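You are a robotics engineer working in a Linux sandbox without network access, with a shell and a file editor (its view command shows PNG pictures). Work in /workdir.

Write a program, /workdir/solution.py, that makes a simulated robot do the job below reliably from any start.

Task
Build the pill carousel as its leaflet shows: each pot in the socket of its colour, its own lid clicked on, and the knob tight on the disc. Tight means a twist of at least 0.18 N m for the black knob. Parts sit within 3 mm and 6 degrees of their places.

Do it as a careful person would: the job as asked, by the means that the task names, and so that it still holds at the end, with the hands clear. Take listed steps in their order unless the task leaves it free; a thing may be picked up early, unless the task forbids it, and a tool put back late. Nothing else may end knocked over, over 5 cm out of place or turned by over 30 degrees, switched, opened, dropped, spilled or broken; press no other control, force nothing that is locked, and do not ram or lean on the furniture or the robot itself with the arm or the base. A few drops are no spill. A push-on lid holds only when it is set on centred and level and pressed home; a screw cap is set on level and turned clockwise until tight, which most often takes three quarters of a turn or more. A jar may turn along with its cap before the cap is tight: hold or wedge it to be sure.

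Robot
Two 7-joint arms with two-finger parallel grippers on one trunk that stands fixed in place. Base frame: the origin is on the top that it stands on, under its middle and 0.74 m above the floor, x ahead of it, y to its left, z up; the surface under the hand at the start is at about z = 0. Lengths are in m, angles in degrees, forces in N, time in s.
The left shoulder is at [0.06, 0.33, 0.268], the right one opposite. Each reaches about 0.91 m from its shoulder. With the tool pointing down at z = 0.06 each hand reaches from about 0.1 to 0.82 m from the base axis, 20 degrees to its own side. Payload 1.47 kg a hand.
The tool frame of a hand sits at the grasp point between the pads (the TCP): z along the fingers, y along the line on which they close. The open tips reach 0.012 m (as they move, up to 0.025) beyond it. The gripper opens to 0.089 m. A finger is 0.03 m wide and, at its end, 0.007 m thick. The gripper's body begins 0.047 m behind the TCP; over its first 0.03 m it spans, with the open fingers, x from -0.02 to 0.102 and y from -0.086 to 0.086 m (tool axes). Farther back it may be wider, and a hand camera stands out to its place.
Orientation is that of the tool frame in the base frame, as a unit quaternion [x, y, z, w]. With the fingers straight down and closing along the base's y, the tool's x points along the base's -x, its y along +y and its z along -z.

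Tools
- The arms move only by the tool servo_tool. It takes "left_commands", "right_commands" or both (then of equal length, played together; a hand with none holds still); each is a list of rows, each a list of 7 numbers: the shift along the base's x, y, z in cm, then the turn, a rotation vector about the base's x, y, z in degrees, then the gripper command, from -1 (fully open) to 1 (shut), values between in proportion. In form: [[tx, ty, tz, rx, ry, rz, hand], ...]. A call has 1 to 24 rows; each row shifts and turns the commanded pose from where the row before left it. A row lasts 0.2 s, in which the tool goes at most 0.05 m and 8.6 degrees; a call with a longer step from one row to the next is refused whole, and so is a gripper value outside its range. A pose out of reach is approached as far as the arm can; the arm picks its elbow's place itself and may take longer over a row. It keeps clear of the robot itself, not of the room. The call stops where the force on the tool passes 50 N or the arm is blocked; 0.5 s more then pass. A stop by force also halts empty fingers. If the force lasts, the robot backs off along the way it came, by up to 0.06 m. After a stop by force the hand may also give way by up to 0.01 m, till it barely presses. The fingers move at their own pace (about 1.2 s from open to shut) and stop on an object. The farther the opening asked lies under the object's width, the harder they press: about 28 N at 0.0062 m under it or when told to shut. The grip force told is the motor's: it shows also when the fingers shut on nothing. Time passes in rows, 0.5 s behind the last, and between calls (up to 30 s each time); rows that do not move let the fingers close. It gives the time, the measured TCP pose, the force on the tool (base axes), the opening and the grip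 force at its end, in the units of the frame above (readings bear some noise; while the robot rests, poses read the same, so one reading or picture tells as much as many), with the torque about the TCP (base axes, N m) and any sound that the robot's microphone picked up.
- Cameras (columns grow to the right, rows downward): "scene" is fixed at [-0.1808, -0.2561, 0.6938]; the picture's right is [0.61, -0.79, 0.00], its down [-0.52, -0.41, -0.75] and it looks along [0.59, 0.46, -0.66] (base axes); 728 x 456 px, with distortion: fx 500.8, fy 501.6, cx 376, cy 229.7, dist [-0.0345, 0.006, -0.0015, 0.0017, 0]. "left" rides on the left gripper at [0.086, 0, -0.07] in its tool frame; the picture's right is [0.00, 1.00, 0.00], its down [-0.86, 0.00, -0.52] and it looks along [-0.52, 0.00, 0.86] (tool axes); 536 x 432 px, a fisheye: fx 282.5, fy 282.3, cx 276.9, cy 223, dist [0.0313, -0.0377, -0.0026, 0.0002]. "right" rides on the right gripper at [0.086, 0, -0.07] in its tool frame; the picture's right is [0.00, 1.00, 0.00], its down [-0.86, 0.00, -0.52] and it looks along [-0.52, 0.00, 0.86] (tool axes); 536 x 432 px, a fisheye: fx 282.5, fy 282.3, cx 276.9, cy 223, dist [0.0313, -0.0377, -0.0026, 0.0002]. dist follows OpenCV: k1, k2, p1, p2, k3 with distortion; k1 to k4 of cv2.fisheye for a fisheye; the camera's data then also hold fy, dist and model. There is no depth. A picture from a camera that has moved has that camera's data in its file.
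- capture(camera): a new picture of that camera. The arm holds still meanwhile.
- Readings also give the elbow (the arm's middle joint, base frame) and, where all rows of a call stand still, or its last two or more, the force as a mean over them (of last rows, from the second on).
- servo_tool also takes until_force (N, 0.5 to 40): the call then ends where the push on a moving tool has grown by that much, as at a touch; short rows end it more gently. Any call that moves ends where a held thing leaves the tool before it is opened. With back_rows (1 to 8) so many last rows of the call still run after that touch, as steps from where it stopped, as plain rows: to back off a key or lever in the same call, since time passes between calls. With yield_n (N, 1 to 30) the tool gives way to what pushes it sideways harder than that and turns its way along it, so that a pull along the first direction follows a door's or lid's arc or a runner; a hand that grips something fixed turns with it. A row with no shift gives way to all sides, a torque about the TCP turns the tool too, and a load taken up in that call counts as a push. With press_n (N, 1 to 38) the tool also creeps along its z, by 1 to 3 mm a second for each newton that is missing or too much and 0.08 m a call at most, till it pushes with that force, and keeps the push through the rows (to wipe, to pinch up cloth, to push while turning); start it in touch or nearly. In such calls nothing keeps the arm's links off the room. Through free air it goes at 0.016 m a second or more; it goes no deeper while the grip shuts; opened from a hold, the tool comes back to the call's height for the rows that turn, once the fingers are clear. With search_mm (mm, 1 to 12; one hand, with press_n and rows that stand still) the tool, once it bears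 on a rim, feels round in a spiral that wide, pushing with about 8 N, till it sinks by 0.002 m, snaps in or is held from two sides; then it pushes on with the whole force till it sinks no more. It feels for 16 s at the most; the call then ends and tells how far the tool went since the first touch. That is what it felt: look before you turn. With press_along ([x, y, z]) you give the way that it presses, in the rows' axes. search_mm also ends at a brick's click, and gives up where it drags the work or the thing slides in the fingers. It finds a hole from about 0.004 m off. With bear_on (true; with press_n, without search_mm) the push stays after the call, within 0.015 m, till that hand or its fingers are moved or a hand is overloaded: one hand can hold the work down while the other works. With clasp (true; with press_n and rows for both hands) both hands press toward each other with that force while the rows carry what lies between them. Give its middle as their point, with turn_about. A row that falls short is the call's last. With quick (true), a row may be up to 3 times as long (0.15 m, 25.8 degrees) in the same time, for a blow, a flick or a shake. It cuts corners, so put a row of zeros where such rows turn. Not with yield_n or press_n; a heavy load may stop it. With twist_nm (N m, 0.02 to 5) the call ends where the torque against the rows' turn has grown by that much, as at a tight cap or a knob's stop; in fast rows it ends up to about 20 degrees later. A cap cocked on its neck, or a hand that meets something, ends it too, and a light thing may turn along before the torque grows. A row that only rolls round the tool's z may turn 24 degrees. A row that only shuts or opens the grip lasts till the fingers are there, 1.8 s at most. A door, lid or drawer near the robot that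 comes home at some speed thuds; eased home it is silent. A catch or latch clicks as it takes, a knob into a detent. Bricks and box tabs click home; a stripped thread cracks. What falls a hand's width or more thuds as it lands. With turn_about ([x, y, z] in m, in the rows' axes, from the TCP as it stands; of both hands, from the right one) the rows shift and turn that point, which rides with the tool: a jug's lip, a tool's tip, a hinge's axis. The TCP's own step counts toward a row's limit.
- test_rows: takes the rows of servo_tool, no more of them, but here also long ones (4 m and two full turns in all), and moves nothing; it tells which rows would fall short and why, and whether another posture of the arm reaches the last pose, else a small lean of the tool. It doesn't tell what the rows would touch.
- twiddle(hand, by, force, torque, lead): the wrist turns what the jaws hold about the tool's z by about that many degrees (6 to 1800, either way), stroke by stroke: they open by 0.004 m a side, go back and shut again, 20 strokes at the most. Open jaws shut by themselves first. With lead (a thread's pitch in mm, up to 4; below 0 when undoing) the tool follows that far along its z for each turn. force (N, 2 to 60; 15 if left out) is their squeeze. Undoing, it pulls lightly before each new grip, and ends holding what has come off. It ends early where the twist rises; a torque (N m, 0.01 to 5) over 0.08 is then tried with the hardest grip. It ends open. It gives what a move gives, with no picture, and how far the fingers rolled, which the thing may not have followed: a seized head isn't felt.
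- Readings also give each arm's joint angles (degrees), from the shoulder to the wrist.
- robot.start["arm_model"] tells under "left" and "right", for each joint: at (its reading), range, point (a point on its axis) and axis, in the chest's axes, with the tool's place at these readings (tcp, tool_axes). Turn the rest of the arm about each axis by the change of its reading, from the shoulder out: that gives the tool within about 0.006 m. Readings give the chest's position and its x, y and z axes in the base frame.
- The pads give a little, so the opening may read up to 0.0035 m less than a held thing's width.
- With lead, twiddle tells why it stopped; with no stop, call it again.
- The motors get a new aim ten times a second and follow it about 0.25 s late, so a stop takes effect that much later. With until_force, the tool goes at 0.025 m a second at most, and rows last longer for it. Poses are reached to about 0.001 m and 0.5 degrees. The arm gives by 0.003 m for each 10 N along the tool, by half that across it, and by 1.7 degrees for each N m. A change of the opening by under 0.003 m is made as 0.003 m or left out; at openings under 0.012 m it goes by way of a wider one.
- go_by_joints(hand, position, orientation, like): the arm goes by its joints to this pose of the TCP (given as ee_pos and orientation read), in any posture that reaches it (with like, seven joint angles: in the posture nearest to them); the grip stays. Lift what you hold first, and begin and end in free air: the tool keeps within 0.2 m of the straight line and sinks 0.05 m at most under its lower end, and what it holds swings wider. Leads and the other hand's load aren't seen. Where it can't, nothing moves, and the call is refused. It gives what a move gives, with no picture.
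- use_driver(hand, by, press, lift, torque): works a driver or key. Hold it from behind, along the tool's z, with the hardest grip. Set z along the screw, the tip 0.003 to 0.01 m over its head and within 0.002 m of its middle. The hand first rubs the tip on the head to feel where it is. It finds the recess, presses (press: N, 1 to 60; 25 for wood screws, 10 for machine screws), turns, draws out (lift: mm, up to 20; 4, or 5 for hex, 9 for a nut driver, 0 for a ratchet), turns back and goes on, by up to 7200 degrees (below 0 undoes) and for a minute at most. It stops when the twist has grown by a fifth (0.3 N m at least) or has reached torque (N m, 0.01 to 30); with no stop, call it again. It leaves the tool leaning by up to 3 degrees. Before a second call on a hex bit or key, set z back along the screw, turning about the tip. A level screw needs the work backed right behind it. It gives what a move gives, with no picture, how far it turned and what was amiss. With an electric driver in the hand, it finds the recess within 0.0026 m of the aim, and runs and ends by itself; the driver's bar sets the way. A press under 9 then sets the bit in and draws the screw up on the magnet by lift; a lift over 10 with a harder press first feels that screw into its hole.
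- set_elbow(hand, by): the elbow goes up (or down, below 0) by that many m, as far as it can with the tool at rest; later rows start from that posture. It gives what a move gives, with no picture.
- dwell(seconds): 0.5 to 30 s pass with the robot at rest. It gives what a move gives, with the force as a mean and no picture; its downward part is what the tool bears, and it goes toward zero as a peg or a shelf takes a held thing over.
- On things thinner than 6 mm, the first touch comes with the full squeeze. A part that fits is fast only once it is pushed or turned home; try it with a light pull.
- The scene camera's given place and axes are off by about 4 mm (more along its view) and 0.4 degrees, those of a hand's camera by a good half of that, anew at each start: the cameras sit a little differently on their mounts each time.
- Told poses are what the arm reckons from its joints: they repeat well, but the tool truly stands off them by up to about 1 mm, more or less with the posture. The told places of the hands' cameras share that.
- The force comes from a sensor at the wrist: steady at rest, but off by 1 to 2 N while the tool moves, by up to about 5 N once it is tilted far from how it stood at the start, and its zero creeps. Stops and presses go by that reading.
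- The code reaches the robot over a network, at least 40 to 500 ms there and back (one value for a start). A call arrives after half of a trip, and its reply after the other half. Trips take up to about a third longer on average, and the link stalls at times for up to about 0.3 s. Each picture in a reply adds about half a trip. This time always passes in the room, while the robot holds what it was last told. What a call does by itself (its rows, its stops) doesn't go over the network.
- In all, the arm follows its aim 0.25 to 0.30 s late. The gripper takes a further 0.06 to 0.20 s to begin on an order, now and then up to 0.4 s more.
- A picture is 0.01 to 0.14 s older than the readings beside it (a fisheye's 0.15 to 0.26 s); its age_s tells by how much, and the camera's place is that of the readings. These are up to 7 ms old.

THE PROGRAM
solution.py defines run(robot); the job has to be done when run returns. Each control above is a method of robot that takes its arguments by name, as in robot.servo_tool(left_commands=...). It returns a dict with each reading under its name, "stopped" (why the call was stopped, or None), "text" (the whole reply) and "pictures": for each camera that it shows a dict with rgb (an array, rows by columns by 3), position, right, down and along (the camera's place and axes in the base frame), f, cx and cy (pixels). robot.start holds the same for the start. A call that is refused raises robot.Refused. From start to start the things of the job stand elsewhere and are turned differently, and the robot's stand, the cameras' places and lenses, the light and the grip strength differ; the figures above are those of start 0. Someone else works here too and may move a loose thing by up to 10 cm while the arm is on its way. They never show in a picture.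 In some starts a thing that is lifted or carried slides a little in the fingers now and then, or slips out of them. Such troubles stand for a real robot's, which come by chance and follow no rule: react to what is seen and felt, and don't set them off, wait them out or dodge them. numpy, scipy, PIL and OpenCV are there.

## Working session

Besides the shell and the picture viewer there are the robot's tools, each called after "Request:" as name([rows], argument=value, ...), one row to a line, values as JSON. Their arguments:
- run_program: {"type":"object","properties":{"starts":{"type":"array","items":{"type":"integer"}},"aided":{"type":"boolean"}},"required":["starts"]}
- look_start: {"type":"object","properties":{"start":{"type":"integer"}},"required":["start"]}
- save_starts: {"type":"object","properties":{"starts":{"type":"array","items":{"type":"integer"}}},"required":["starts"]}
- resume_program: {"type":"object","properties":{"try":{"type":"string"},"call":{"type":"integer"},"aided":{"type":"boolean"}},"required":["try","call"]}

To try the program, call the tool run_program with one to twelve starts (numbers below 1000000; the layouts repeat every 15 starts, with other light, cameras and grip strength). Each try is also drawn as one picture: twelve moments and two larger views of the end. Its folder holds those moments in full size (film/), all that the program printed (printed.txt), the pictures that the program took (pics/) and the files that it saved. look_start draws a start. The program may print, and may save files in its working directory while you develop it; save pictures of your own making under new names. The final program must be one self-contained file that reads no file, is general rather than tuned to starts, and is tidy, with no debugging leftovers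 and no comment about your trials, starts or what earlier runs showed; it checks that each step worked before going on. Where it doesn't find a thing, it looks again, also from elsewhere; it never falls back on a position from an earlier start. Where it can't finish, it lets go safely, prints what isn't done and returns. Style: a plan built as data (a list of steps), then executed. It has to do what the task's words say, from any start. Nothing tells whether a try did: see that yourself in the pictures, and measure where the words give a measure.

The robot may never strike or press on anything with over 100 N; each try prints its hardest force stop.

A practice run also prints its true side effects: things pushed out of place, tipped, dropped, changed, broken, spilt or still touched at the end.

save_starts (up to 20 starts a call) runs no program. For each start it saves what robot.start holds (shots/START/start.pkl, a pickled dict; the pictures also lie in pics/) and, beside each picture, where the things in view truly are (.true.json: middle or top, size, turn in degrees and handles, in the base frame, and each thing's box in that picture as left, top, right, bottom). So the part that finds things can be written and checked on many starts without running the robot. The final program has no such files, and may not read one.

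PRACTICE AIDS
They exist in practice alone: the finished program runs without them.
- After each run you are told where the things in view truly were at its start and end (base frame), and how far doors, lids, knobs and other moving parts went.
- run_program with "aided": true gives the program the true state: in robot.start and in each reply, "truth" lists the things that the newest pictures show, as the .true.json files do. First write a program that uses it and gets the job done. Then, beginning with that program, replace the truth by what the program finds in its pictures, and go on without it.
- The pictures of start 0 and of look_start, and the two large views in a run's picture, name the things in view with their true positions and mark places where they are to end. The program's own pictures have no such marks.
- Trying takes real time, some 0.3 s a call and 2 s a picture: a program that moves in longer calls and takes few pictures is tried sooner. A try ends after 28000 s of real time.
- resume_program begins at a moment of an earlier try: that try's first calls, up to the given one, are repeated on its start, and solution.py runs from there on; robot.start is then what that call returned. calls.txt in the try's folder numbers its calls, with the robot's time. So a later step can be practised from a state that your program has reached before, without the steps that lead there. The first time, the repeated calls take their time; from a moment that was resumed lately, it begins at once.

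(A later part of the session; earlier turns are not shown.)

```bash
cd /workdir && head -c 29000 src/50_skills.py
```

```text
# ---------------------------------------------------------------- getting about and looking

# Poses from which the table is looked over, as swing, radius, z, wrist and pitch.
FIRST_LOOKS = [(88, 0.30, 0.27, 90, 15), (58, 0.32, 0.27, 90, 15), (28, 0.32, 0.27, 90, 15),
               (-2, 0.32, 0.27, 90, 15), (-32, 0.34, 0.27, 90, 15), (-62, 0.36, 0.27, 90, 15),
               (-60, 0.42, 0.27, 20, 15), (-50, 0.38, 0.27, -50, 10)]
SECOND_LOOKS = [(-65, 0.33, 0.25, -60, 20), (-35, 0.34, 0.28, 0, 22), (0, 0.3, 0.25, -40, 5),
                (35, 0.34, 0.28, 0, 22), (70, 0.28, 0.25, -30, 10), (120, 0.26, 0.25, 30, 10)]
PARKED = {"left": (85, 0.38, 0.33), "right": (-15, 0.29, 0.33)}


class Scout:
    """Takes a hand about the work space, one arm at a time, and finds things with its camera."""

    def __init__(self, robot):
        readings = dict(robot.start)
        self.left, self.right = Arm(robot, "left", readings), Arm(robot, "right", readings)
        self.arm = self.right
        self.room = Room()
        self.hold = None
        self.tried = []  # poses from which the present piece of work has been tried
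        self.gauged = []  # places round which the heights of other things have been measured

    def use(self, arm):
        """Gives the work space to this arm."""
        if arm is not self.arm:
            self.park()
            self.arm = arm

    def park(self):
        wrist = np.clip(self.arm.to_polar(self.arm.pose)[3], -140.0, 140.0)
        self.travel(self.arm.polar(*PARKED[self.arm.name], wrist))

    def lift(self, by):
        self.arm.follow([backed(self.arm.pose, by)], 0.02)

    def travel(self, goal):
        self.go(self.room.route(self.arm, goal, self.hold))

    def go(self, route):
        """Follows a route; where it leads close by other things, slowly and feeling for them."""
        arm = self.arm
        poses = arm.paced(route, 0.01)
        tight = np.flatnonzero(self.room.gaps(poses, arm.opening, self.hold)[1] < 0.003)
        if len(tight):
            arm.follow([arm.pose, *poses[:tight[0]]])
            if arm.servo(arm.paced(poses[tight[0]:tight[-1] + 1], 0.003, 2.0), until_force=7.0):
                arm.trim()
                reached = length(poses[:, :3] - arm.pose[:3]).argmin()
                arm.follow([poses[max(reached - 3, 0)]], 0.01)
                raise Trouble("something is in the hand's way")
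            route = poses[tight[-1]:]
        arm.follow(route)

    def rank(self, arm, options, opening, beside=None, costs=0.0, wanted_wrist=None):
        """Orders ways of doing a piece of work, each a list of poses, by ease and by room."""
        options, tried = np.array(options), np.reshape(self.tried, (-1, 5))
        known, other = (gap.min(1) for gap in self.room.gaps(options, opening, beside=beside))
        wanted_wrist = arm.to_polar(arm.pose)[3] if wanted_wrist is None else wanted_wrist
        ranked = []
        for poses, gap, leeway, cost in zip(options, known, other, np.zeros(len(options)) + costs):
            _, radius, _, wrist, pitch = arm.to_polar(poses[-1])
            folded = min(arm.radius_at(backed(pose, 0.27)) for pose in poses)
            if gap > 0.001 and folded > 0.165 and radius < FAR + 0.003 * abs(pitch):
                cost += (6.0 * max(1.0 - gap / 0.018, 0.0) ** 2
                         + 14.0 * max(1.0 - leeway / 0.022, 0.0) ** 2
                         + 130.0 * max(NEAR + 0.02 - folded, 0.0)
                         + 3.0 * (abs(tried - poses[-1]) < [0.02, 0.02, 0.02, 20, 10]).all(1).sum()
                         + abs(pitch) / 30.0
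                         + abs(wrist - wanted_wrist) / 150.0 + (wrist / 250.0) ** 2)
                ranked.append((cost, poses))
        return sorted(ranked, key=lambda option: option[0])

    def approach(self, ranked):
        """Goes to the first pose of the best way that the arm can follow; gives its last."""
        self.arm.raise_elbow()
        for _, poses in ranked[:30]:
            route = self.room.route(self.arm, poses[0], self.hold)
            if self.arm.reaches([*route, *poses[1:]]):
                self.tried.append(poses[-1])
                self.go(route)
                return poses[-1]
        return None

    def tour(self, looks):
        self.use(self.left)
        for look in looks:
            self.travel(self.arm.polar(*look))
            yield self.arm.look()

    def look_at(self, place, height, wrists=WRISTS[4:-4], short_of=0.02):
        """A picture of a place and its surroundings from above."""
        self.use(self.left)
        arm, options = self.arm, []
        for wrist in wrists:
            spot = place[:2] - short_of * compass(arm.swing_at(place) + wrist)
            for nearer, z in itertools.product((0.0, 0.06), (height, height + 0.05)):
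                radius = np.clip(arm.radius_at(spot) - nearer, NEAR + 0.03, FAR - 0.1)
                options.append([arm.polar(arm.swing_at(spot), radius, z, wrist, 100 * (z - 0.14))])
        costs = np.resize([0.0, 1.0, 1.5, 2.5], len(options))
        if self.approach(self.rank(arm, options, arm.opening, costs=costs)) is None:
            raise Trouble("there is no pose to look from")
        if not self.hold and arm.opening < OPEN:
            arm.grip(OPEN)
        return arm.look()

    def look_round(self, place):
        """Close pictures of a place from three sides."""
        side = np.copysign(100.0, self.left.to_polar(self.left.pose)[3])
        return [self.look_at(place, 0.14, WRISTS[abs(WRISTS - wrist) < 22])
                for wrist in (side, 0.0, -side)]

    def gauge(self, place):
        """Measures how high the other things round a place are; tells whether that was new."""
        if any(length(place - other) < 0.06 for other in self.gauged):
            return False
        self.gauged.append(place)
        views = [self.look_at(place, 0.27, WRISTS[8:-8], 0.08)]
        pose = self.arm.pose
        for turn in (180.0, 90.0):
            self.arm.follow([shifted(pose, np.r_[0.033 * compass(pose[3] + turn), 0.0])])
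            views.append(self.arm.look())
        self.room.chart(views[:1], skyline(views))
        return True

    def survey(self):
        """Finds the base and the parts, and with the base the true seat of the camera."""
        room = self.room
        views = list(self.tour(FIRST_LOOKS))
        if not room.identify(views):
            views += self.tour(SECOND_LOOKS)
            room.identify(views)
        if room.base is None:
            raise Trouble("the base is nowhere to be seen")
        room.chart(views)
        self.gauge(room.base.foot)
        close = self.look_round(room.base.foot)
        base = find_base(close) or room.base
        change, share = fit(close, lambda c: base.moved(c).features(),
                            [0.005, 0.005, 0.0, 0.05] + [0.0025] * 3 + [0.005] * 3,
                            [base.post], (9, 6, 4, 2.5, 2), np.zeros(6))
        room.set_base(base.moved(change))
        if share < 0.8:
            raise Trouble("the pictures of the base do not agree")
        self.left.mount = change[4:]

    def search(self, part, near):
        """Finds a part that is not where or how it was thought to be: round a place, then
        all over the table."""
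        room, studied = self.room, []
        room.remove(part)
        for view in itertools.chain([self.look_at(near, 0.22)],
                                    self.tour(SECOND_LOOKS + FIRST_LOOKS)):
            for place in [*room.traces(part, view), np.r_[near[:2], 0.02]]:
                if all(length(place[:2] - other[:2]) > 0.025 for other in studied):
                    studied.append(place)
                    if self.study(part, place):
                        return
        raise Trouble(f"the {part} is nowhere to be seen")

    def study(self, part, place):
        """Looks closely for a part at a place, however it lies; tells whether it is there."""
        room, views = self.room, self.look_round(place)
        if length(place - room.base.foot) < PLATE_RADIUS + 0.03:
            self.measure_base(views)
        seen, share = posture(views, part, place, room.things())
        if share < 0.65 or room.distances(seen.middle[None])[1] < -0.008:
            return False
        part.foot, part.lean = seen.foot, seen.lean
        if abs(seen.axes[2, 2]) > 0.993 and seen.middle[2] < part.shape.height / 2 + 0.002:
            part.lean = lean_to(np.sign(seen.axes[2, 2]) * UP)
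            part.foot = np.r_[seen.middle[:2], part.shape.height * (seen.tilt > 90.0)]
        if room.in_place(seen):
            room.fit(part)
        return True

    def measure(self, part, view):
        """By how much a part stands off where it was thought to; None if it is not there."""
        others = [other for other in self.room.things() if other is not part]
        others += [self.hold.at(self.arm.measured())] if self.hold else []
        change, share = fit([view], lambda c: [part.moved(c)], [0.005, 0.005, 0.0007, 0, 0, 0],
                            others, (12, 7, 4, 2.5, 2))
        return change[:3] * [1, 1, 0] if share > 0.6 else None

    def measure_base(self, views):
        """Corrects the base's place by its outlines; tells whether it was found."""
        room = self.room
        before, held = room.base, [self.hold.at(self.arm.measured())] if self.hold else []
        for afresh in (False, True):
            base = (find_base(views) or before) if afresh else before
            room.set_base(base)
            change, share = fit(views, lambda c: base.moved(c).features(),
                                [0.004, 0.004, 0.001, 0.04],
                                [base.post, *room.fitted, *room.loose(), *held], (9, 5, 3, 2))
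            if share > 0.65:
                room.set_base(base.moved(change))
                return True
        room.set_base(before)
        return False

    def look_at_base(self):
        for height, wrists in ((0.15, WRISTS[4:-4]), (0.24, WRISTS[4:9]), (0.24, WRISTS[-9:-4])):
            if self.measure_base([self.look_at(self.room.base.foot, height, wrists)]):
                return
        raise Trouble("the base is not to be seen")

    def measure_hold(self, view):
        """Corrects how the held part lies in the fingers by its outline."""
        tool, fits = self.arm.measured(), []
        axes = np.kron(np.eye(2), tool[1].as_matrix())
        for slide, tip in itertools.product((0.0, 0.005, 0.01), (0.0, -0.25, 0.25)):
            guess = self.hold.at(tool).moved(axes @ [0.0, 0.0, slide, 0.0, tip, 0.0])
            change, share = fit([view], lambda c: [guess.moved(axes @ c)],
                                [0.003, 0.002, 0.002, 0.0, 0.06, 0.0], (), (10, 6, 3, 2, 2))
            fits.append((share, guess.moved(axes @ change)))
            if share > 0.8:
                break
        share, seen = max(fits, key=lambda pair: pair[0])
        if share < 0.55 or not self.arm.holds(self.hold.width):
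            raise Trouble(f"the {seen} is not to be seen in the fingers")
        if seen.tilt < 3.0:
            level = replace(seen, lean=np.zeros(3))
            change, _ = fit([view], lambda c: [level.moved(c)], [0.002] * 3 + [0] * 3, (), (3, 2))
            seen = level.moved(change)
        back = tool[1].inv()
        self.hold = Hold(self.hold.part, back.apply(seen.foot - tool[0]), back.apply(seen.axes[:, 2]))


# ---------------------------------------------------------------- taking and leaving things

class Handler(Scout):
    """Picks parts up, however they lie, and sets them down."""

    def grips(self, part, later_wrist):
        """The ways to grip a loose part, as arm, opening and ranked poses; the best first."""
        shape, choices = part.shape, []
        openings = [shape.grip_width + 0.022, shape.grip_width + 0.01]
        openings += [shape.height + 0.014] * part.lying
        for arm, opening in itertools.product((self.left, self.right), openings):
            least = 7.0 * (arm is self.right) + 4.0 * (opening != openings[0])
            if any(ranked[0][0] < least + 2.0 for _, _, ranked in choices):
                continue
            options, costs = [], []
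            for pose in grasp_poses(part, arm.swing_at(part.foot), opening != openings[0]):
                hold = Hold.taking(part, pose)
                if hold.width < opening - 0.007:
                    options.append([backed(pose, by) for by in (0.055, 0.025, 0.0)])
                    costs.append(least + 100.0 * abs(hold.foot[0]) if hold.square
                                 else least + 3.0 + hold.awkwardness(PITCHES).min())
            ranked = self.rank(arm, options, opening, part.middle, costs, later_wrist)
            choices += [(arm, opening, ranked)] * bool(ranked)
        return sorted(choices, key=lambda choice: choice[2][0][0])

    def reach_for(self, part, later_wrist):
        """Brings an open hand over a loose part; gives the pose in which to grip it."""
        swing = self.left.swing_at(part.foot)
        above = np.array([np.r_[part.middle + 0.02 * UP, swing + wrist, 0.0] for wrist in WRISTS])
        if np.mean(self.room.gaps(above, OPEN)[1] < 0.015) > 0.7:
            self.gauge(part.middle)
        for arm, opening, ranked in self.grips(part, later_wrist):
            self.use(arm)
            arm.opening = opening
            pose = self.approach(ranked)
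            if pose is not None:
                return pose
        raise Trouble(f"no hand gets at the {part}")

    def pick(self, part, later_wrist):
        """Takes a loose part up."""
        if part.foot is None:
            self.search(part, self.room.base.foot)
        for _ in range(3):
            pose = self.reach_for(part, later_wrist)
            shift = self.measure(part, self.arm.look())
            if shift is not None:
                part.foot = part.foot + shift
                if self.grasp(part, shifted(pose, shift)):
                    self.room.remove(part)
                    return self.lift(0.042)
            self.search(part, part.middle)
        raise Trouble(f"the {part} could not be gripped")

    def grasp(self, part, pose):
        """Goes down round a part and shuts the fingers; tells whether they hold it."""
        arm, hold, opening = self.arm, Hold.taking(part, pose), self.arm.opening
        start = backed(pose, length(arm.pose[:3] - pose[:3]))
        if not arm.feel(backed(start, -0.005), pose, 6.0, 0.004):
            if arm.shut_on(hold.width):
                self.hold = hold
                return True
            arm.grip(opening)
        arm.follow([start], 0.02)
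        return False

    def release(self, rise):
        width, self.hold = self.hold.width, None
        self.arm.grip(width + 0.01)
        self.lift(rise)

    def lower(self, goal, above):
        """Feels the held part down to a pose; gives how far above that it came to rest."""
        arm = self.arm
        arm.follow([shifted(goal, (arm.pose[2] - goal[2]) * UP)] * 2
                   + [shifted(goal, (above + 0.003) * UP)], 0.02)
        arm.feel(shifted(goal, above * UP), shifted(goal, -0.005 * UP))
        if not arm.holds(self.hold.width):
            raise Trouble(f"the {self.hold.part} has left the fingers")
        return arm.height - goal[2]

    def set_down(self):
        """Puts the held part on a free spot in easy reach: upright if the wrist can turn it
        that far, else on its side."""
        arm, hold, part = self.arm, self.hold, self.hold.part
        pitches = sorted({min(PITCHES[abs(PITCHES) <= most], key=hold.awkwardness)
                          for most in (20.0, 45.0, 60.0)})
        costs = np.tile(hold.awkwardness(np.array(pitches)), len(WRISTS))
        for spot in self.room.free_spots(part, arm.pose, arm):
            goals = [hold.landing(spot, arm.swing_at(spot) + wrist, pitch)
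                     for wrist in WRISTS for pitch in pitches]
            options = [[shifted(goal, 0.05 * UP), backed(goal, 0.055), goal] for goal in goals]
            goal = self.approach(self.rank(arm, options, hold.width + 0.01, costs=costs))
            if goal is None:
                continue
            if self.lower(goal, 0.042) < 0.01:
                part.foot, part.lean = spot, np.zeros(3)
                self.release(0.055)
                if hold.tilt(goal[4]) > 10.0:
                    self.search(part, spot)
                return
            arm.follow([shifted(goal, 0.06 * UP)], 0.02)
        raise Trouble(f"there is no place to set the {part} down")

    def take(self, part, later_wrist):
        """Gets a part into the left hand, upright between fingers that point straight down."""
        for _ in range(5):
            self.pick(part, later_wrist)
            if self.arm is self.left and self.hold.square:
                return
            self.set_down()
        raise Trouble(f"the {part} could not be taken from above")

    def recover(self):
        """After trouble: gets the hand clear and empty, and finds what has fallen from it."""
        arm, hold = self.arm, self.hold
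        arm.trim()
        push = np.array(arm.read("contact_force"))
        if length(push) > 10.0:
            arm.follow([shifted(arm.pose, 0.015 * unit(push))], 0.01)
        if not (hold and arm.shut_on(hold.width)):
            self.hold = None
            arm.grip(min(max(arm.read("gripper_width"), hold.width if hold else 0.0) + 0.008, OPEN))
        if hand_points(arm.pose, arm.opening, self.hold)[:, 2].min() < STUD_TOP:
            self.lift(0.03)
        if self.hold:
            self.set_down()
        elif hold:
            self.search(hold.part, arm.pose[:3])

    def let_go(self):
        """Puts whatever is still in the fingers down on what lies beneath it."""
        arm = self.arm
        arm.trim()
        if arm.gripping:
            arm.feel(arm.pose, shifted(arm.pose, -arm.height * UP))
            arm.grip(min(arm.read("gripper_width") + 0.01, OPEN))
            self.hold = None
            self.lift(0.05)


# ---------------------------------------------------------------- building

# How far the hand stands off a part's place so that the camera sees both it and the part.
STAND_OFF = {"pot": 0.003, "lid": 0.027, "disc": 0.1, "knob": 0.085}
PRESSING_GAP = 0.015  # between fingertips that press or feel


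class Builder(Handler):
    """What the robot can do to the kit.  Each skill checks its result or raises Trouble."""

    def __init__(self, robot):
        super().__init__(robot)
        self.base_shift, self.base_turn = np.zeros(3), 0.0  # how far the robot has moved it

    def move_base(self, shift, turn):
        """Takes the base by its post and shifts and turns it, just off the table."""
        arm, room = self.left, self.room
        self.look_at_base()
        arm.opening = 0.034
        before, post = room.base, room.base.post
        grips = [grasp_pose(post, arm.swing_at(post.foot) + wrist - turn / 2, pitch)
                 for wrist in WRISTS[abs(WRISTS) <= 135.0 - abs(turn) / 2] for pitch in (0.0, -8.0)]
        options = [[backed(pose, 0.06), *(pose + np.r_[shift, turn, 0.0] * share
                                          for share in (0.0, 0.5, 1.0, 0.0))] for pose in grips]
        pose = self.approach(self.rank(arm, options, 0.022, post.foot,
                                       [abs(pose[4]) for pose in grips], -turn / 2))
        if pose is None or not self.grasp(post, pose):
            raise Trouble("the base could not be taken by its post")
        self.hold, goal = None, pose + np.r_[shift, turn, 0.0]
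        try:
            arm.follow([shifted(pose, 0.004 * UP)] * 2 + [shifted(goal, 0.004 * UP)] * 2 + [goal],
                       0.01)
        finally:
            arm.grip(0.034)
            self.lift(0.06)
            room.set_base(before.moved(np.r_[shift, np.radians(turn)]))
            self.look_at_base()
            self.base_shift += room.base.foot - before.foot
            self.base_turn += wrap(room.base.turn - before.turn)

    def bring_in_reach(self, part):
        """Where the base stands close to the left shoulder, eases it out a little and turns
        a part's place away from the shoulder."""
        arm, room = self.left, self.room
        for _ in range(4):
            if arm.radius_at(room.place(part)) >= NEAR - 0.005:
                return
            middle, swing = room.base.foot, arm.swing_at(room.base.foot)
            shifts = [np.r_[size * compass(swing + angle), 0.0] - self.base_shift
                      for size in (0.015, 0.03, 0.044) for angle in range(-60, 61, 15)]
            shifts = [shift for shift in shifts if room.base_room(middle + shift) > 0.008]
            shift = max([np.zeros(3), *shifts], key=lambda s: min(arm.radius_at(middle + s), 0.275)
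                        - 0.1 * length(s))
            turn = 0.0
            if arm.radius_at(room.place(part) + shift) < NEAR and length(shift) < 0.01:
                waiting = [room.base.direction(other.colour) for other in room.parts.values()
                           if other.kind == part.kind and other not in room.fitted
                           and other.colour in HUES and arm.radius_at(room.place(other)) < NEAR]
                if not waiting:
                    return
                turn = min(np.arange(-175.0, 176.0, 5.0), key=lambda t: abs(t) + 10.0 * max(
                    abs(wrap(np.array(waiting) + t - swing)).max() - 100.0, 0.0))
            self.move_base(shift, turn)

    def turn_base_back(self):
        for _ in range(3):
            if abs(wrap(self.base_turn)) < 8.0:
                return
            self.move_base(np.zeros(3), -wrap(self.base_turn))
        raise Trouble("the base does not turn back")

    def ways_in(self, hold):
        """Ways to bring a held part to its place, best first: poses to look, to go in, to rest."""
        kind, place = hold.part.kind, self.room.place(hold.part)
        rise = ENTRY[kind] - place[2] + 0.021
        goals = [hold.pose(place, self.left.swing_at(place) + wrist) for wrist in WRISTS]
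        options = [[shifted(goal, np.r_[-STAND_OFF[kind] * compass(goal[3]), rise]),
                    shifted(goal, rise * UP), goal] for goal in goals]
        return self.rank(self.left, options, hold.width + 0.01, place)

    def aim(self, part):
        """Carries the held part to its place and measures both; gives the pose that seats it."""
        arm, room = self.arm, self.room
        for _ in range(4):
            place = room.place(part)
            goal = self.approach(self.ways_in(self.hold))
            if goal is None:
                raise Trouble(f"the place of the {part} is out of reach")
            view = arm.look()
            self.measure_hold(view)
            if not self.hold.square:
                raise Trouble(f"the {part} has slid in the fingers")
            if not self.measure_base([view]):
                self.look_at_base()
            elif length(room.place(part) - place) < 0.008:
                pot = room.parts.get(("pot", part.colour))
                shift = self.measure(pot, view) if part.kind == "lid" else np.zeros(3)
                if shift is not None and length(shift) < 0.003:
                    return self.hold.pose(room.place(part) + shift, goal[3])
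        raise Trouble(f"the place of the {part} could not be measured")

    def clear_base(self, part):
        """Takes what has fallen on the base off it, unless that is the part to be fitted."""
        for other in self.room.loose():
            if other is not part and length((other.middle - self.room.base.foot)[:2]) < PLATE_RADIUS:
                self.pick(other, None)
                self.set_down()

    def seat(self, part):
        """Brings a part from the table to its place and lets go of it there."""
        arm, room = self.left, self.room
        if part in room.fitted:
            return
        self.clear_base(part)
        self.bring_in_reach(part)
        seated = replace(part, foot=room.place(part), lean=np.zeros(3))
        ways_in = self.ways_in(Hold.taking(seated, grasp_pose(seated, 0.0, 0.0)))
        self.take(part, arm.to_polar(ways_in[0][1][-1])[3] if ways_in else None)
        depth = ENTRY[part.kind] - REST[part.kind]
        for _ in range(3):
            goal = self.aim(part)
            high = self.lower(goal, depth + 0.003)
            if 0.5 * min(depth, 0.008) < high < depth + 0.003:
                arm.press(8.0, search_mm=3)
                arm.trim()
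                arm.feel(arm.pose, np.r_[arm.pose[:2], goal[2] - 0.005, goal[3:]])
                high = arm.height - goal[2]
            if -0.0045 < high <= 0.5 * min(depth, 0.008) and arm.holds(self.hold.width):
                room.fit(part)
                return self.release(part.shape.height - part.shape.tip_height + 0.025)
            arm.follow([np.r_[arm.pose[:2], goal[2] + depth + 0.02, goal[3:]]], 0.02)
        raise Trouble(f"the {part} does not go into its place")

    def come_over(self, part, opening, wanted_wrist=None):
        """Brings the empty hand over a fitted part; gives the pose in which to grip it."""
        self.use(self.left)
        arm, swing = self.arm, self.arm.swing_at(part.foot)
        if length(arm.pose[:2] - part.foot[:2]) > 0.012:
            self.look_at_base()
        arm.opening = opening
        poses = [grasp_pose(part, swing + wrist, 0.0) for wrist in WRISTS]
        options = [[backed(pose, part.shape.height + 0.012), pose] for pose in poses]
        pose = self.approach(self.rank(arm, options, opening, part.foot, 0.0, wanted_wrist))
        if pose is None:
            raise Trouble(f"the {part} is out of reach")
        return pose

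    def touch_top(self, part):
        """Sets the fingertips on a fitted part; gives the height at which they meet it."""
        self.tried.clear()
        heading, reach = self.come_over(part, PRESSING_GAP)[3], finger_reach(PRESSING_GAP)
        top = np.r_[part.foot + (part.shape.height + reach) * UP, heading, 0.0]
        self.arm.grip(PRESSING_GAP)
        self.arm.feel(shifted(top, 0.008 * UP), shifted(top, -0.014 * UP))
        return self.arm.height - reach

    def fit_lid(self, lid):
        """Sets a lid on its pot and presses it, with the fingertips, till it clicks."""
        arm = self.left
        arm.sounds.clear()
        self.seat(lid)
        if abs(self.touch_top(lid) - LID_TOP) > 0.003:
            self.lift(0.04)
            self.search(lid, lid.foot)
            raise Trouble(f"the {lid} does not sit on its pot")
        for force in (22.0, 30.0, 38.0):
            arm.press(force)
            if arm.heard("snap"):
                break
        self.lift(0.025)
        if not arm.heard("snap") and not self.lifts_pot(lid):
            raise Trouble(f"the {lid} did not click")

    def lifts_pot(self, lid):
        """Raises a lid, sees whether its pot comes along, and sets it back."""
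        pose = self.come_over(lid, lid.shape.grip_width + 0.012)
        if not self.grasp(lid, pose):
            return False
        self.room.remove(lid)
        self.lift(0.032)
        shift = self.measure(self.room.parts["pot", lid.colour], self.arm.look())
        if self.lower(pose, 0.02) > 0.004:
            self.arm.press(8.0, search_mm=3)
        self.room.fit(lid)
        self.release(0.035)
        return shift is None or length(shift) > 0.003

    def screw_on(self, knob):
        """Starts the knob's thread under a light push, runs it down and twists it tight."""
        arm, width = self.left, knob.shape.grip_width
        pose = shifted(self.come_over(knob, width + 0.014, 135.0), 0.002 * UP)
        swing = arm.swing_at(pose)
        if not self.grasp(knob, pose):
            self.search(knob, knob.foot)
            raise Trouble("the knob is not on the stud")
        self.hold = None
        arm.press(5.0, [np.r_[pose[:3], swing - abs(pose[3] - swing), 0.0]], twist_nm=TIGHT)
        arm.grip(width + 0.012)
        arm.trim()
        arm.follow([np.r_[pose[:2], arm.height, swing + 60.0, 0.0]])
        for _ in range(4):
            reply = arm.call("twiddle", hand=arm.name, by=1080, force=25, torque=TIGHT,
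                             lead=THREAD_PITCH_MM)
            arm.trim()
            if reply["stopped"]:
                break
        twist = arm.twist(width, TIGHT)
        self.lift(0.03)
        foot = self.touch_top(knob) - knob.shape.height
        self.lift(0.04)
        if foot > KNOB_HOME + 0.0025 or twist < TIGHT:
            raise Trouble(f"the knob stands {1000 * (foot - KNOB_HOME):.0f} mm over the disc "
                          f"and took a twist of {twist:.2f} N m")

    def inspect(self, kind):
        """Looks whether the fitted parts of a kind sit in their places; finds those that do not."""
        room = self.room
        views = self.look_round(room.base.foot)
        if not self.measure_base(views):
            self.look_at_base()
            raise Trouble("the base is not where it was")
        for part in 
```

```bash
cd /workdir && tail -c +29001 src/50_skills.py; cat src/60_plan.py src/90_dev.py
```

```text
[part for part in room.fitted if part.kind == kind]:
            change, share = fit(views, lambda c: [part.moved(c)], [0.002] * 3 + [0.04, 0.04, 0.0],
                                [other for other in room.things() if other is not part], (4, 3, 2))
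            if share < 0.6 or not room.in_place(part.moved(change)):
                self.search(part, part.foot)
                if part not in room.fitted:
                    raise Trouble(f"the {part} is not in its place")


# ---------------------------------------------------------------- the plan

MOST_FAILURES = 6


@dataclass
class Step:
    """A piece of the job.  Steps of one stage may be taken in any order."""
    stage: int
    words: str
    skill: object
    arguments: tuple = ()
    done: bool = False
    failures: int = 0

    @property
    def part(self):
        return next((thing for thing in self.arguments if isinstance(thing, Part)), None)


def make_plan(builder):
    parts = builder.room.parts
    pots, lids = ([parts[kind, colour] for colour in COLOURS] for kind in ("pot", "lid"))
    disc, knob = parts["disc", "grey"], parts["knob", "black"]
    return [
        Step(0, "find the base and the parts", builder.survey),
        *[Step(1, f"put the {pot} in its socket", builder.seat, (pot,)) for pot in pots],
        Step(2, "see that the pots are in place", builder.inspect, ("pot",)),
        *[Step(3, f"click the {lid} on", builder.fit_lid, (lid,)) for lid in lids],
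        Step(4, "see that the lids are in place", builder.inspect, ("lid",)),
        Step(5, "turn the base as it stood", builder.turn_base_back),
        Step(6, "put the disc on the post", builder.seat, (disc,)),
        Step(7, "see that the disc is in place", builder.inspect, ("disc",)),
        Step(8, "set the knob on the stud", builder.seat, (knob,)),
        Step(9, "screw the knob tight", builder.screw_on, (knob,)),
    ]


def urgency(builder, step):
    """Orders steps: by stage, then those first whose place and part are in easy reach."""
    given_up = step.failures >= MOST_FAILURES
    if step.part is None or step.part.foot is None or builder.room.base is None:
        return step.stage, given_up, step.failures // 2, True, 0.0
    reach = builder.left.radius_at
    return (step.stage, given_up, step.failures // 2, reach(builder.room.place(step.part)) < NEAR,
            -step.failures - min(reach(step.part.foot), NEAR + 0.05))


def attempt(words, skill, *arguments):
    """Uses a skill; tells whether it went well, and prints why not."""
    try:
        skill(*arguments)
    except Exception as trouble:  # whatever the cause, the hand has to be brought to safety
        print(f"Could not {words}: {trouble}")
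        return False
    return True


def execute(builder, plan):
    """Works through the plan till all is done or a step has failed too often."""
    while not all(step.done for step in plan):
        step = min((step for step in plan if not step.done), key=lambda s: urgency(builder, s))
        if step.failures >= MOST_FAILURES:
            return
        step.done = attempt(step.words, step.skill, *step.arguments)
        if step.done:
            builder.tried.clear()
        else:
            step.failures += 1
            if not any(attempt("recover", builder.recover) for _ in range(4)):
                return
        for other in plan:
            other.done &= other.part is None or other.part in builder.room.fitted


def run(robot):
    builder = Builder(robot)
    plan = make_plan(builder)
    execute(builder, plan)
    attempt("let go", builder.let_go)
    attempt("draw the hand back", builder.park)
    undone = [step.words for step in plan if not step.done]
    print("Not done: " + "; ".join(undone) if undone else "The carousel is built.")


# ================================================================ development hooks
import pickle as _pk, time as _tm, traceback as _tb
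_LOG = open("log.txt", "w")
np.set_printoptions(precision=4, suppress=True, linewidth=200)
_D = {"depth": 0, "calls": 0, "t": 0.0}
def _say(*a): print("%6.1f #%d" % (_D["t"], _D["calls"]), " " * _D["depth"], *a, file=_LOG, flush=True)
def _short(x):
    if isinstance(x, Part): return f"{x}@{None if x.foot is None else x.foot.round(4)}"
    if isinstance(x, np.ndarray): return str(x.round(4)) if x.size < 12 else "arr"
    if isinstance(x, (float, np.floating)): return "%.4f" % x
    if isinstance(x, (bool, np.bool_, int, str, type(None))): return str(x)
    if isinstance(x, Arm): return x.name
    return type(x).__name__
def _wrap(cls, name, after=None, pre=True):
    f = getattr(cls, name)
    def g(self, *a, **k):
        args = ",".join(_short(x) for x in a)
        if pre: _say(">", name, args)
        _D["depth"] += 1
        try: r = f(self, *a, **k)
        except Exception as e:
            _D["depth"] -= 1; _say("!", name, repr(e)[:200]); raise
        _D["depth"] -= 1
        if r is not None or after or not pre: _say("<", name, "" if pre else args, "=", _short(r), after(self, r, *a) if after else "")
        return r
    setattr(cls, name, g)
for _n in "survey gauge search pick grasp set_down move_base aim lower recover look_at_base park seat fit_lid screw_on inspect lifts_pot let_go".split():
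    _wrap(Builder, _n)
def _true(p):
    return _T.get({"pot": f"{p.colour} pill pot", "lid": f"{p.colour} pot lid", "disc": "grey locking disc"}.get(p.kind))
_wrap(Builder, "measure", None, False)
_wrap(Builder, "touch_top", None, False)
_wrap(Arm, "twist", None, False)
_wrap(Builder, "study", lambda s, r, p, *a: (f"middle {p.middle} tilt {p.tilt:.0f} az {bearing(p.axes[:, 2]):.0f}" if r else "") + f" TRUE {_true(p)}", False)
_wrap(Builder, "measure_base", lambda s, r, *a: f"{s.room.base.foot[:2]} {s.room.base.turn:.2f}", False)
_wrap(Builder, "measure_hold", lambda s, r, *a: f"{s.hold.part.kind} {s.hold.foot * 1e3} pitch {s.hold.pitch:.1f}", False)
_wrap(Builder, "approach", lambda s, r, ranked: "" if r is None else "%s %s J%s" % ([(i, round(float(c), 1)) for i, (c, p) in enumerate(ranked) if (p[-1] == r).all()][:1], s.arm.to_polar(r).round(3), np.round(s.arm.read("joint angles")).astype(int)), False)
def attempt(words, skill, *a):
    try: skill(*a)
    except Exception as e:
        print(f"#{_D['calls']} Could not {words}: {str(e)[:70]}")
        _D["fails"] = _D.get("fails", 0) + ("left the tool" not in str(e))
        if _D["fails"] > _FAULT["fails"]: raise SystemExit("too many failures")
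        if not isinstance(e, Trouble): _say(_tb.format_exc()); raise SystemExit(_tb.format_exc()[-500:])
        return False
    return True
_like = likelihood
def likelihood(v, p, k):
    r = _like(v, p, k); _say("  likely %.2f tilt %.0f" % (r, p.tilt)); return r
_FAULT = {"p": 0.0, "left": 99, "calls": 1500, "late": 0.3, "fails": 7}
_RNG = np.random.default_rng()
import json as _js
_look = Arm.look
def _look2(s):
    v = _look(s)
    with open("views.jsonl", "a") as f: print(_js.dumps(dict(call=_D["calls"], pos=s.read("ee_pos"), quat=s.read("orientation"), w=s.read("gripper_width"), force=s.read("finger_force"), mount=s.mount.tolist(), truth=_T)), file=f)
    return v
Arm.look = _look2
_fit = fit
def fit(*a, **k):
    r = _fit(*a, **k); _say("  fit", (r[0] * 1e3).round(2), "%.2f" % r[1]); return r
_T = {}
class _Spy:
    def __init__(s, r): s.r = r; s.start = r.start; s.Refused = r.Refused
    def __getattr__(s, name):
        def f(**k):
            _D["calls"] += 1
            if _D["calls"] > _FAULT["calls"]: raise SystemExit("call limit")
            rows = k.get("left_commands", [])
            try:
                if name == "servo_tool" and len(k) == 1 and len(rows) > 5 and _D.get("force", 0) > 8 and _D["w"] > 0.02 and length(np.sum(rows, 0)[:2]) > 8 and _FAULT["left"] > 0 and _RNG.random() < _FAULT["p"]:
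                    _FAULT["left"] -= 1
                    n = int(_RNG.uniform(_FAULT["late"], 1.0) * (len(rows) - 3))
                    s.r.servo_tool(left_commands=rows[:n] + [r[:6] + [r[6] - 0.5] for r in rows[n:n + 3]])
                    st = s.r.servo_tool(left_commands=[[0] * 6 + [rows[0][6]]]); _D["calls"] += 1
                    st["stopped"] = "FAKE the held thing left the tool"
                else: st = getattr(s.r, name)(**k)
                _D["force"], _D["w"] = st.get("left_finger_force", _D.get("force", 0)), st.get("left_gripper_width", _D.get("w", 0))
            except s.Refused as e: _say("  .", name, "REFUSED", e); raise
            _D["t"] = st.get("t", _D["t"])
            h = k.get("hand") or ("right" if "right_commands" in k else "left")
            ex = [l[:230] for l in st["text"].split("\n") if not l.startswith(("left_", "right_", "chest", "t:", "left joints", "right joints", "truth"))]
            if name == "capture":
                ch = []
                for t in st.get("truth") or []:
                    now = (t["centre"], t.get("tilt"), t["yaw"] if "base" in t["name"] else "")
                    if _T.setdefault(t["name"], now) != now: ch.append(f"{t['name']} {now[0]} {now[1]} {now[2]}")
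                    _T[t["name"]] = now
                _say("  . capture", "TRUTH " + "; ".join(ch) if ch else "")
            elif name == "test_rows":
                if "fall short" in st["text"]: _say("  . test", " | ".join(ex)[:300])
            else: _say("  .", name[:5], len(k.get(h + "_commands", [])), {a: b for a, b in k.items() if "commands" not in a} or "", st[h + "_ee_pos"], "F", st[h + "_contact_force"], "Tz", st[h + "_ft_torque"][2], "w", st[h + "_gripper_width"], st[h + "_finger_force"], "ez", st[h + "_elbow"][2], " | ".join(ex))
            return st
        return f
_run = run
def run(robot):
    t0 = _tm.time()
    try: _run(_Spy(robot))
    except SystemExit as e: print(e)
    except Exception: _say(_tb.format_exc()); print(_tb.format_exc()[-600:])
    print("sim %.0f s, real %.0f s, cpu %.0f, calls %d" % (_D["t"], _tm.time() - t0, _tm.process_time(), _D["calls"]))
```

```bash
cd /workdir && sed -i 's/^MOST_FAILURES = 6/MOST_FAILURES = 8/' src/60_plan.py && ./mk.sh && cat dev/mock.py | head -150; cat dev/lg.sh; cat dev/ed.py; cat dev/lib.py
```

```text
1835 solution.py
"""Kinematic stand-in for the robot, to shake out errors in the logic."""
import sys,os,importlib.util,numpy as np,cv2
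sys.path.insert(0,'/workdir/dev'); from lay import truth
os.makedirs('/tmp/mock%s'%sys.argv[1],exist_ok=True); os.chdir('/tmp/mock%s'%sys.argv[1])
spec=importlib.util.spec_from_file_location('sol','/workdir/solution.py'); S=importlib.util.module_from_spec(spec); sys.modules['sol']=S; spec.loader.exec_module(S)
from sol import *
R0=np.array([[0,1,0],[-0.8563,0,-0.5165],[-0.5165,0,0.8563]]).T
px=np.dstack(np.meshgrid(np.arange(536),np.arange(432))); fl=(px-[276.9,223])/282.5; an=length(fl)[...,None]; RAY=np.dstack([unit(fl)*np.sin(an),np.cos(an)])
rng=np.random.default_rng(int(sys.argv[1]))
class Mock:
    class Refused(Exception): pass
    def __init__(s,L,pslip,psnap):
        T=truth(L); s.pslip,s.psnap=pslip,psnap; s.t=0.0
        s.base=Base(np.r_[T['carousel base']['centre'][:2],0],T['carousel base']['yaw']+90); s.parts=[]
        for k,c in KIT:
            n={'pot':f'{c} pill pot','lid':f'{c} pot lid','disc':'grey locking disc'}.get(k)
            s.parts.append(Part(k,c,np.r_[T[n]['centre'][:2] if n in T else ([0.05,0.66] if k=='knob' else [0.25,-0.14]),0.0]))
        s.tool={'left':(np.array([.1858,.71,.289]),Rotation.from_quat([0,1,0,0])),'right':(np.array([.387,.061,.289]),Rotation.from_quat([0,1,0,0]))}
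        s.w={'left':.0888,'right':.0888}; s.held={'left':None,'right':None}; s.tz=0; s.clicked=[]; s.start=s.reply()
    def place(s,p): return np.r_[(s.base.socket(p.colour) if p.colour in HUES else s.base.foot)[:2],REST[p.kind]]
    def reply(s,stopped=None,text=''):
        s.t+=1; d=dict(t=s.t,stopped=stopped,text=text+'\n'+(stopped or ''))
        for h,(p,r) in s.tool.items():
            wr=wrap(bearing(r.as_matrix()[:,1])+90-bearing(p[:2]-SHOULDERS[h]))*(1 if h=='left' else -1)
            d.update({h+'_ee_pos':p.round(4).tolist(),h+'_orientation':r.as_quat().tolist(),h+'_contact_force':[0,0,0],h+'_ft_torque':[0,0,s.tz],h+'_gripper_width':round(s.w[h],4),h+'_finger_force':25.0*bool(s.held[h]),h+'_joint angles':[0]*6+[wr],h+'_elbow':[0,0,.5]})
        return d
    def test_rows(s,**k): return s.reply()
    def settle(s,p,wild=False):
        if wild: p.lean=lean_to(unit(rng.normal(size=3)+[0,0,.3])) if p.kind!='disc' else np.zeros(3)
        if length((p.foot-s.place(p))[:2])<0.003 and p.tilt<8: p.foot,p.lean=s.place(p),np.zeros(3); return
        m=p.middle; a=p.axes[:,2]
        while length((m-s.base.foot)[:2])<0.112+p.shape.radius or any(o is not p and length((o.middle-m)[:2])<o.shape.radius+p.shape.radius+0.008 for o in s.parts): m=m+rng.normal(size=3)*0.01
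        a=UP if p.tilt<45 else -UP if p.tilt>120 else unit(a*[1,1,0])
        q=p.posed(np.r_[m[:2],p.shape.height/2 if a[2] else p.shape.radius],lean_to(a)); p.foot,p.lean=q.foot,q.lean
    def servo_tool(s,until_force=None,press_n=None,**k):
        h='left' if 'left_commands' in k else 'right'; rows=np.array(k[h+'_commands']); text=''
        assert len(rows)<=24 and length(rows[:,:3]).max()<=5 and length(rows[:,3:6]).max()<=8.6,rows
        for row in rows:
            want=(1-row[6])/2*0.0888; H=s.held[h]
            if H and want>s.w[h]:
                s.held[h]=None; s.tz=0
                if H.part.kind!='post' and not (H.part.kind=='knob' and abs(H.part.foot[2]-KNOB_HOME)<0.001): s.settle(H.part)
            if not s.held[h]:
                p,r=s.tool[h]; before=s.w[h]; s.w[h]=want
                for q in s.parts[::-1]+[s.base.post]:
                    m=r.inv().apply(q.middle-p); a=r.inv().apply(q.axes[:,2]); a=unit(a*([0,1,0] if abs(a[1])>.7 else [1,0,1])); H=Hold(q,m*[1,0,1]-a*q.shape.height/2,a)
                    if want<H.width<before and abs(m[0])<.025 and abs(m[1])<.012 and -0.01<m[2]<.038: s.held[h]=H; s.w[h]=H.width; break
            for _ in range(6):
                p,r=s.tool[h]; d=Rotation.from_rotvec(row[3:6]/6,degrees=True); s.tool[h]=(p+row[:3]/600,d*r); H=s.held[h]
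                if H and H.part.kind=='post':
                    on=[q for q in s.parts if length(q.foot-s.place(q))<0.003]; s.base=s.base.moved(np.r_[row[:2]/600,0,np.radians(row[5]/6)])
                    for q in on: q.foot=s.place(q)
                elif H:
                    q=H.at(s.tool[h]); H.part.foot,H.part.lean=q.foot,q.lean
                    if H.part in s.clicked: s.parts[s.parts.index(H.part)-7].foot=q.foot-[0,0,0.0283]
                    if q.kind=='knob' and abs(q.foot[2]-KNOB_HOME)<0.001: s.tz-=row[5]/20
                    floor=REST[q.kind] if length((q.foot-s.place(q))[:2])<0.002 else ENTRY[q.kind] if length((q.foot-s.place(q))[:2])<0.02 else 0
                    if until_force and row[2]<0 and q.points()[:,2].min()<floor: return s.reply('as much as was asked')
                elif until_force and s.w[h]<0.02 and any(length((q.middle-p)[:2])<.01 and q.points()[:,2].max()>p[2]-.0255 for q in s.parts): return s.reply('as much as was asked')
            if H and H.part.kind!='post' and length(row[:2])>1 and rng.random()<s.pslip:
                s.held[h]=None; s.w[h]=want; s.settle(H.part,True); print('   mock: slip',H.part,H.part.middle.round(3),round(H.part.tilt)); return s.reply('the held thing left the tool')
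        if press_n and press_n>20:
            lid=min(s.parts[7:14],key=lambda q:length(q.middle-s.tool[h][0]))
            if lid not in s.clicked: s.clicked.append(lid); text='heard: snap'*(rng.random()<s.psnap)
        return s.reply(text=text)
    def twiddle(s,**k):
        p,r=s.tool['left']; s.tool['left']=(p+(KNOB_HOME-s.parts[-1].foot[2])*UP,r); s.parts[-1].foot[2]=KNOB_HOME; return s.reply('twist rose')
    def capture(s,camera):
        p,r=s.tool[camera]; A=r.as_matrix()@R0; c=p+r.apply([.086,0,-.07]); D=RAY@A.T; im=np.full((432,536,3),140.,np.float32); Z=np.ones((432,536))
        for q in [s.base.plate,s.base.post,*s.base.rings(),*s.parts]:
            sel=D@unit(q.middle-c)>np.cos(min(1.5,1.3*np.hypot(q.shape.radius,q.shape.height/2)/length(q.middle-c)))
            if not sel.any(): continue
            q.shape.__dict__['radius']-=0.0007; t=q.meets(c,c+D[sel]*1.5); q.shape.__dict__['radius']+=0.0007
            loc=(c+D[sel]*1.5*t[:,None]-q.foot)@q.axes; rr=length(loc[:,:2]); hit=t<Z[sel]
            col=cv2.cvtColor(np.float32([[[HUES[q.colour],.75,170]]]),cv2.COLOR_HSV2RGB)[0,0] if q.colour in HUES else np.full(3,{'white':210.,'grey':80.,'black':35.}[q.colour])
            col=np.tile(col,(len(t),1))
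            if q.kind=='ring': col[rr<.0185]=200
            if q.kind in('pot','lid','knob'): m=q.mouth.shape.outline[0]; col[(rr<m[0])&(abs(loc[:,2]-m[1])<1e-4)]*=.45
            im[sel]=np.where(hit[:,None],col,im[sel]); Z[sel]=np.minimum(Z[sel],t)
        im=np.clip(cv2.GaussianBlur(im,(0,0),.6)+rng.normal(size=im.shape)*1.5,0,255).astype(np.uint8)
        d=s.reply(); d['pictures']={camera:dict(rgb=im,position=c,right=A[:,0],down=A[:,1],along=A[:,2],f=282.5,fy=282.5,cx=276.9,cy=223,dist=[0,0,0,0])}; return d
M=Mock(int(sys.argv[1]),float(sys.argv[2]),float(sys.argv[3])); S.run(M)
print([ (str(p),(p.foot-M.place(p)).round(3)) for p in M.parts if length(p.foot-M.place(p))>0.001])
#!/bin/bash
# lg.sh run from to
awk -v a=$2 -v b=$3 '{n=substr($2,2)+0} n>=a&&n<=b' /workdir/runs/$1/log.txt | grep -vE "^ *[0-9.]+ #[0-9]+ +(! (aim|pick|approach)|> (lower|grasp|aim))" | sed -E "s/; the commanded pose.*//; s/the force on the tool changed by as much as was asked/TOUCH/; s/\(left hand\)//; s/ +/ /g; s/'until_force'/uf/; s/, /,/g; s/,View//; s/ list =//" | cut -c1-${4:-190}
def edit(f,*pairs):
    f='/workdir/src/'+f; s=open(f).read()
    for a,b in pairs:
        assert s.count(a)==1,(f,a,s.count(a)); s=s.replace(a,b)
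    open(f,'w').write(s)
def between(f,a,b,new):
    f='/workdir/src/'+f; s=open(f).read(); i=s.index(a); j=s.index(b,i) if b else len(s); open(f,'w').write(s[:i]+new+s[j:])
import glob,json,pickle,sys,time,types
sys.path.insert(0,'/workdir/dev')
S=types.ModuleType('sol'); sys.modules['sol']=S
_src=''.join(open(f).read() for f in sorted(glob.glob('/workdir/src/[0-8]*.py')))
open('/tmp/sol_all.py','w').write(_src)
exec(compile(_src,'/tmp/sol_all.py','exec'),S.__dict__)
globals().update({k:v for k,v in S.__dict__.items() if not k.startswith('__')})
from lay import truth
np.set_printoptions(precision=4,suppress=True,linewidth=160)
R0=np.array([[0,1,0],[-0.8563,0,-0.5165],[-0.5165,0,0.8563]]).T
def loadview(f,opening=0.089,mount=np.zeros(6)):
    if f.endswith('.pkl'): p=pickle.load(open(f,'rb'))['pic']
    else:
        p=json.load(open(f[:-4]+'.json')); p['rgb']=cv2.imread(f)[:,:,::-1]
    A=np.array([p['right'],p['down'],p['along']]).T@R0.T
    tool=(np.array(p['position'])-A@[0.086,0,-0.07],Rotation.from_matrix(A))
    v=View(p,mount,tool,opening); v.raw=np.ascontiguousarray(p['rgb'][:,:,::-1]); v.tool=tool; return v
def show(v,parts=(),s=1,box=None,mask=True,gamma=0.8):
    im=(255*(v.raw/255.)**gamma).astype(np.uint8); x0,y0,x1,y1=box or (0,0,536,432)
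    if mask: im[cv2.morphologyEx(v.clear,cv2.MORPH_GRADIENT,np.ones((2,2)))>0]=(0,255,255)
    im=cv2.resize(im[y0:y1,x0:x1],None,fx=s,fy=s,interpolation=cv2.INTER_CUBIC if s>1 else cv2.INTER_AREA)
    for p in parts:
        h=((v.silhouette(p)[:,0]-[x0,y0]+.5)*s-.5)
        cv2.polylines(im,[(h*16).round().astype(np.int32)],True,(255,0,255),1,cv2.LINE_AA,4)
    return im
def sheet(ims,nc,out='/workdir/v/a.png'):
    h=max(i.shape[0] for i in ims); w=max(i.shape[1] for i in ims)
    ims=[cv2.copyMakeBorder(i,0,h-i.shape[0],0,w-i.shape[1],0) for i in ims]
    while len(ims)%nc: ims.append(ims[0]*0)
    cv2.imwrite(out,np.vstack([np.hstack(ims[i:i+nc]) for i in range(0,len(ims),nc)]))
def pic(run,call):
    d=glob.glob(f'/workdir/runs/{run}')[0]
    caps=[int(l.split()[0]) for l in open(d+'/calls.txt') if 'capture' in l]
    fs=[f for f in sorted(glob.glob(d+'/pics/*.png'),key=lambda f:int(f.split('/')[-1].split('_')[0])) if '/000_' not in f]
    return fs[caps.index(call)-(len(caps)-len(fs))]
def rv(run,call,opening=None):
    d=glob.glob(f'/workdir/runs/{run}')[0]; f=pic(run,call)
    try: m={j['call']:j for j in map(json.loads,open(d+'/views.jsonl'))}[call]
    except Exception: return loadview(f,opening or 0.035)
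    p=json.load(open(f[:-4]+'.json')); p['rgb']=cv2.imread(f)[:,:,::-1]
    tool=(np.array(m['pos']),Rotation.from_quat(m['quat']))
    v=View(p,np.array(m['mount']),tool,m['w']); v.raw=np.ascontiguousarray(p['rgb'][:,:,::-1]); v.tool=tool; v.meta=m; return v
def label(im,t): cv2.putText(im,str(t),(4,16),0,0.55,(0,255,255),2); return im
def survey_room(run,n=8):
    d=glob.glob(f'/workdir/runs/{run}')[0]
    caps=[int(l.split()[0]) for l in open(d+'/calls.txt') if 'capture' in l]
    V=[rv(run,c) for c in caps[:n]]; B=Builder.__new__(Builder); B.room=Room(); B.hold=None; B.room.identify(V); B.room.chart(V); return B,V
def mapim(H,P,s=5):
    im=cv2.applyColorMap((np.clip(H/0.27,0,1)*255).astype(np.uint8),cv2.COLORMAP_JET); im[H<0.005]=255
    im=cv2.resize(im,None,fx=s,fy=s,interpolation=0)
    for p in P: cv2.circle(im,tuple((((p.foot[:2]-CORNER)/CELL+.5)*s).astype(int)),int(p.shape.radius/CELL*s),(0,0,0),1)
    return np.ascontiguousarray(im[::-1])
```

```bash
cd /workdir/dev && nproc && (for L in 0 4 7; do timeout 500 python mock.py $L 0 1 > /tmp/m$L.out 2>&1 & done; wait; tail -n 8 /tmp/m0.out /tmp/m4.out /tmp/m7.out)
```

```text
2
==> /tmp/m0.out <==
#486 Could not set the knob on the stud: the black knob does not go into its place
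#533 Could not set the knob on the stud: the black knob does not go into its place
#564 Could not set the knob on the stud: the black knob does not go into its place
#595 Could not set the knob on the stud: the black knob does not go into its place
#627 Could not set the knob on the stud: the black knob does not go into its place
too many failures
sim 628 s, real 56 s, cpu 37, calls 627
[('black knob', array([ 0.001, -0.003,  0.021]))]

==> /tmp/m4.out <==
#499 Could not set the knob on the stud: the black knob does not go into its place
#546 Could not set the knob on the stud: the black knob does not go into its place
#594 Could not set the knob on the stud: the black knob does not go into its place
#626 Could not set the knob on the stud: the black knob does not go into its place
#673 Could not set the knob on the stud: the black knob does not go into its place
too many failures
sim 674 s, real 62 s, cpu 42, calls 673
[('black knob', array([-0.002,  0.003,  0.021]))]

==> /tmp/m7.out <==
#458 Could not set the knob on the stud: the black knob does not go into its place
#523 Could not set the knob on the stud: the black knob does not go into its place
#570 Could not set the knob on the stud: the black knob does not go into its place
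#625 Could not set the knob on the stud: the black knob could not be gripped
#652 Could not set the knob on the stud: the black knob does not go into its place
too many failures
sim 653 s, real 57 s, cpu 41, calls 652
[('black knob', array([0.002, 0.002, 0.021]))]
```

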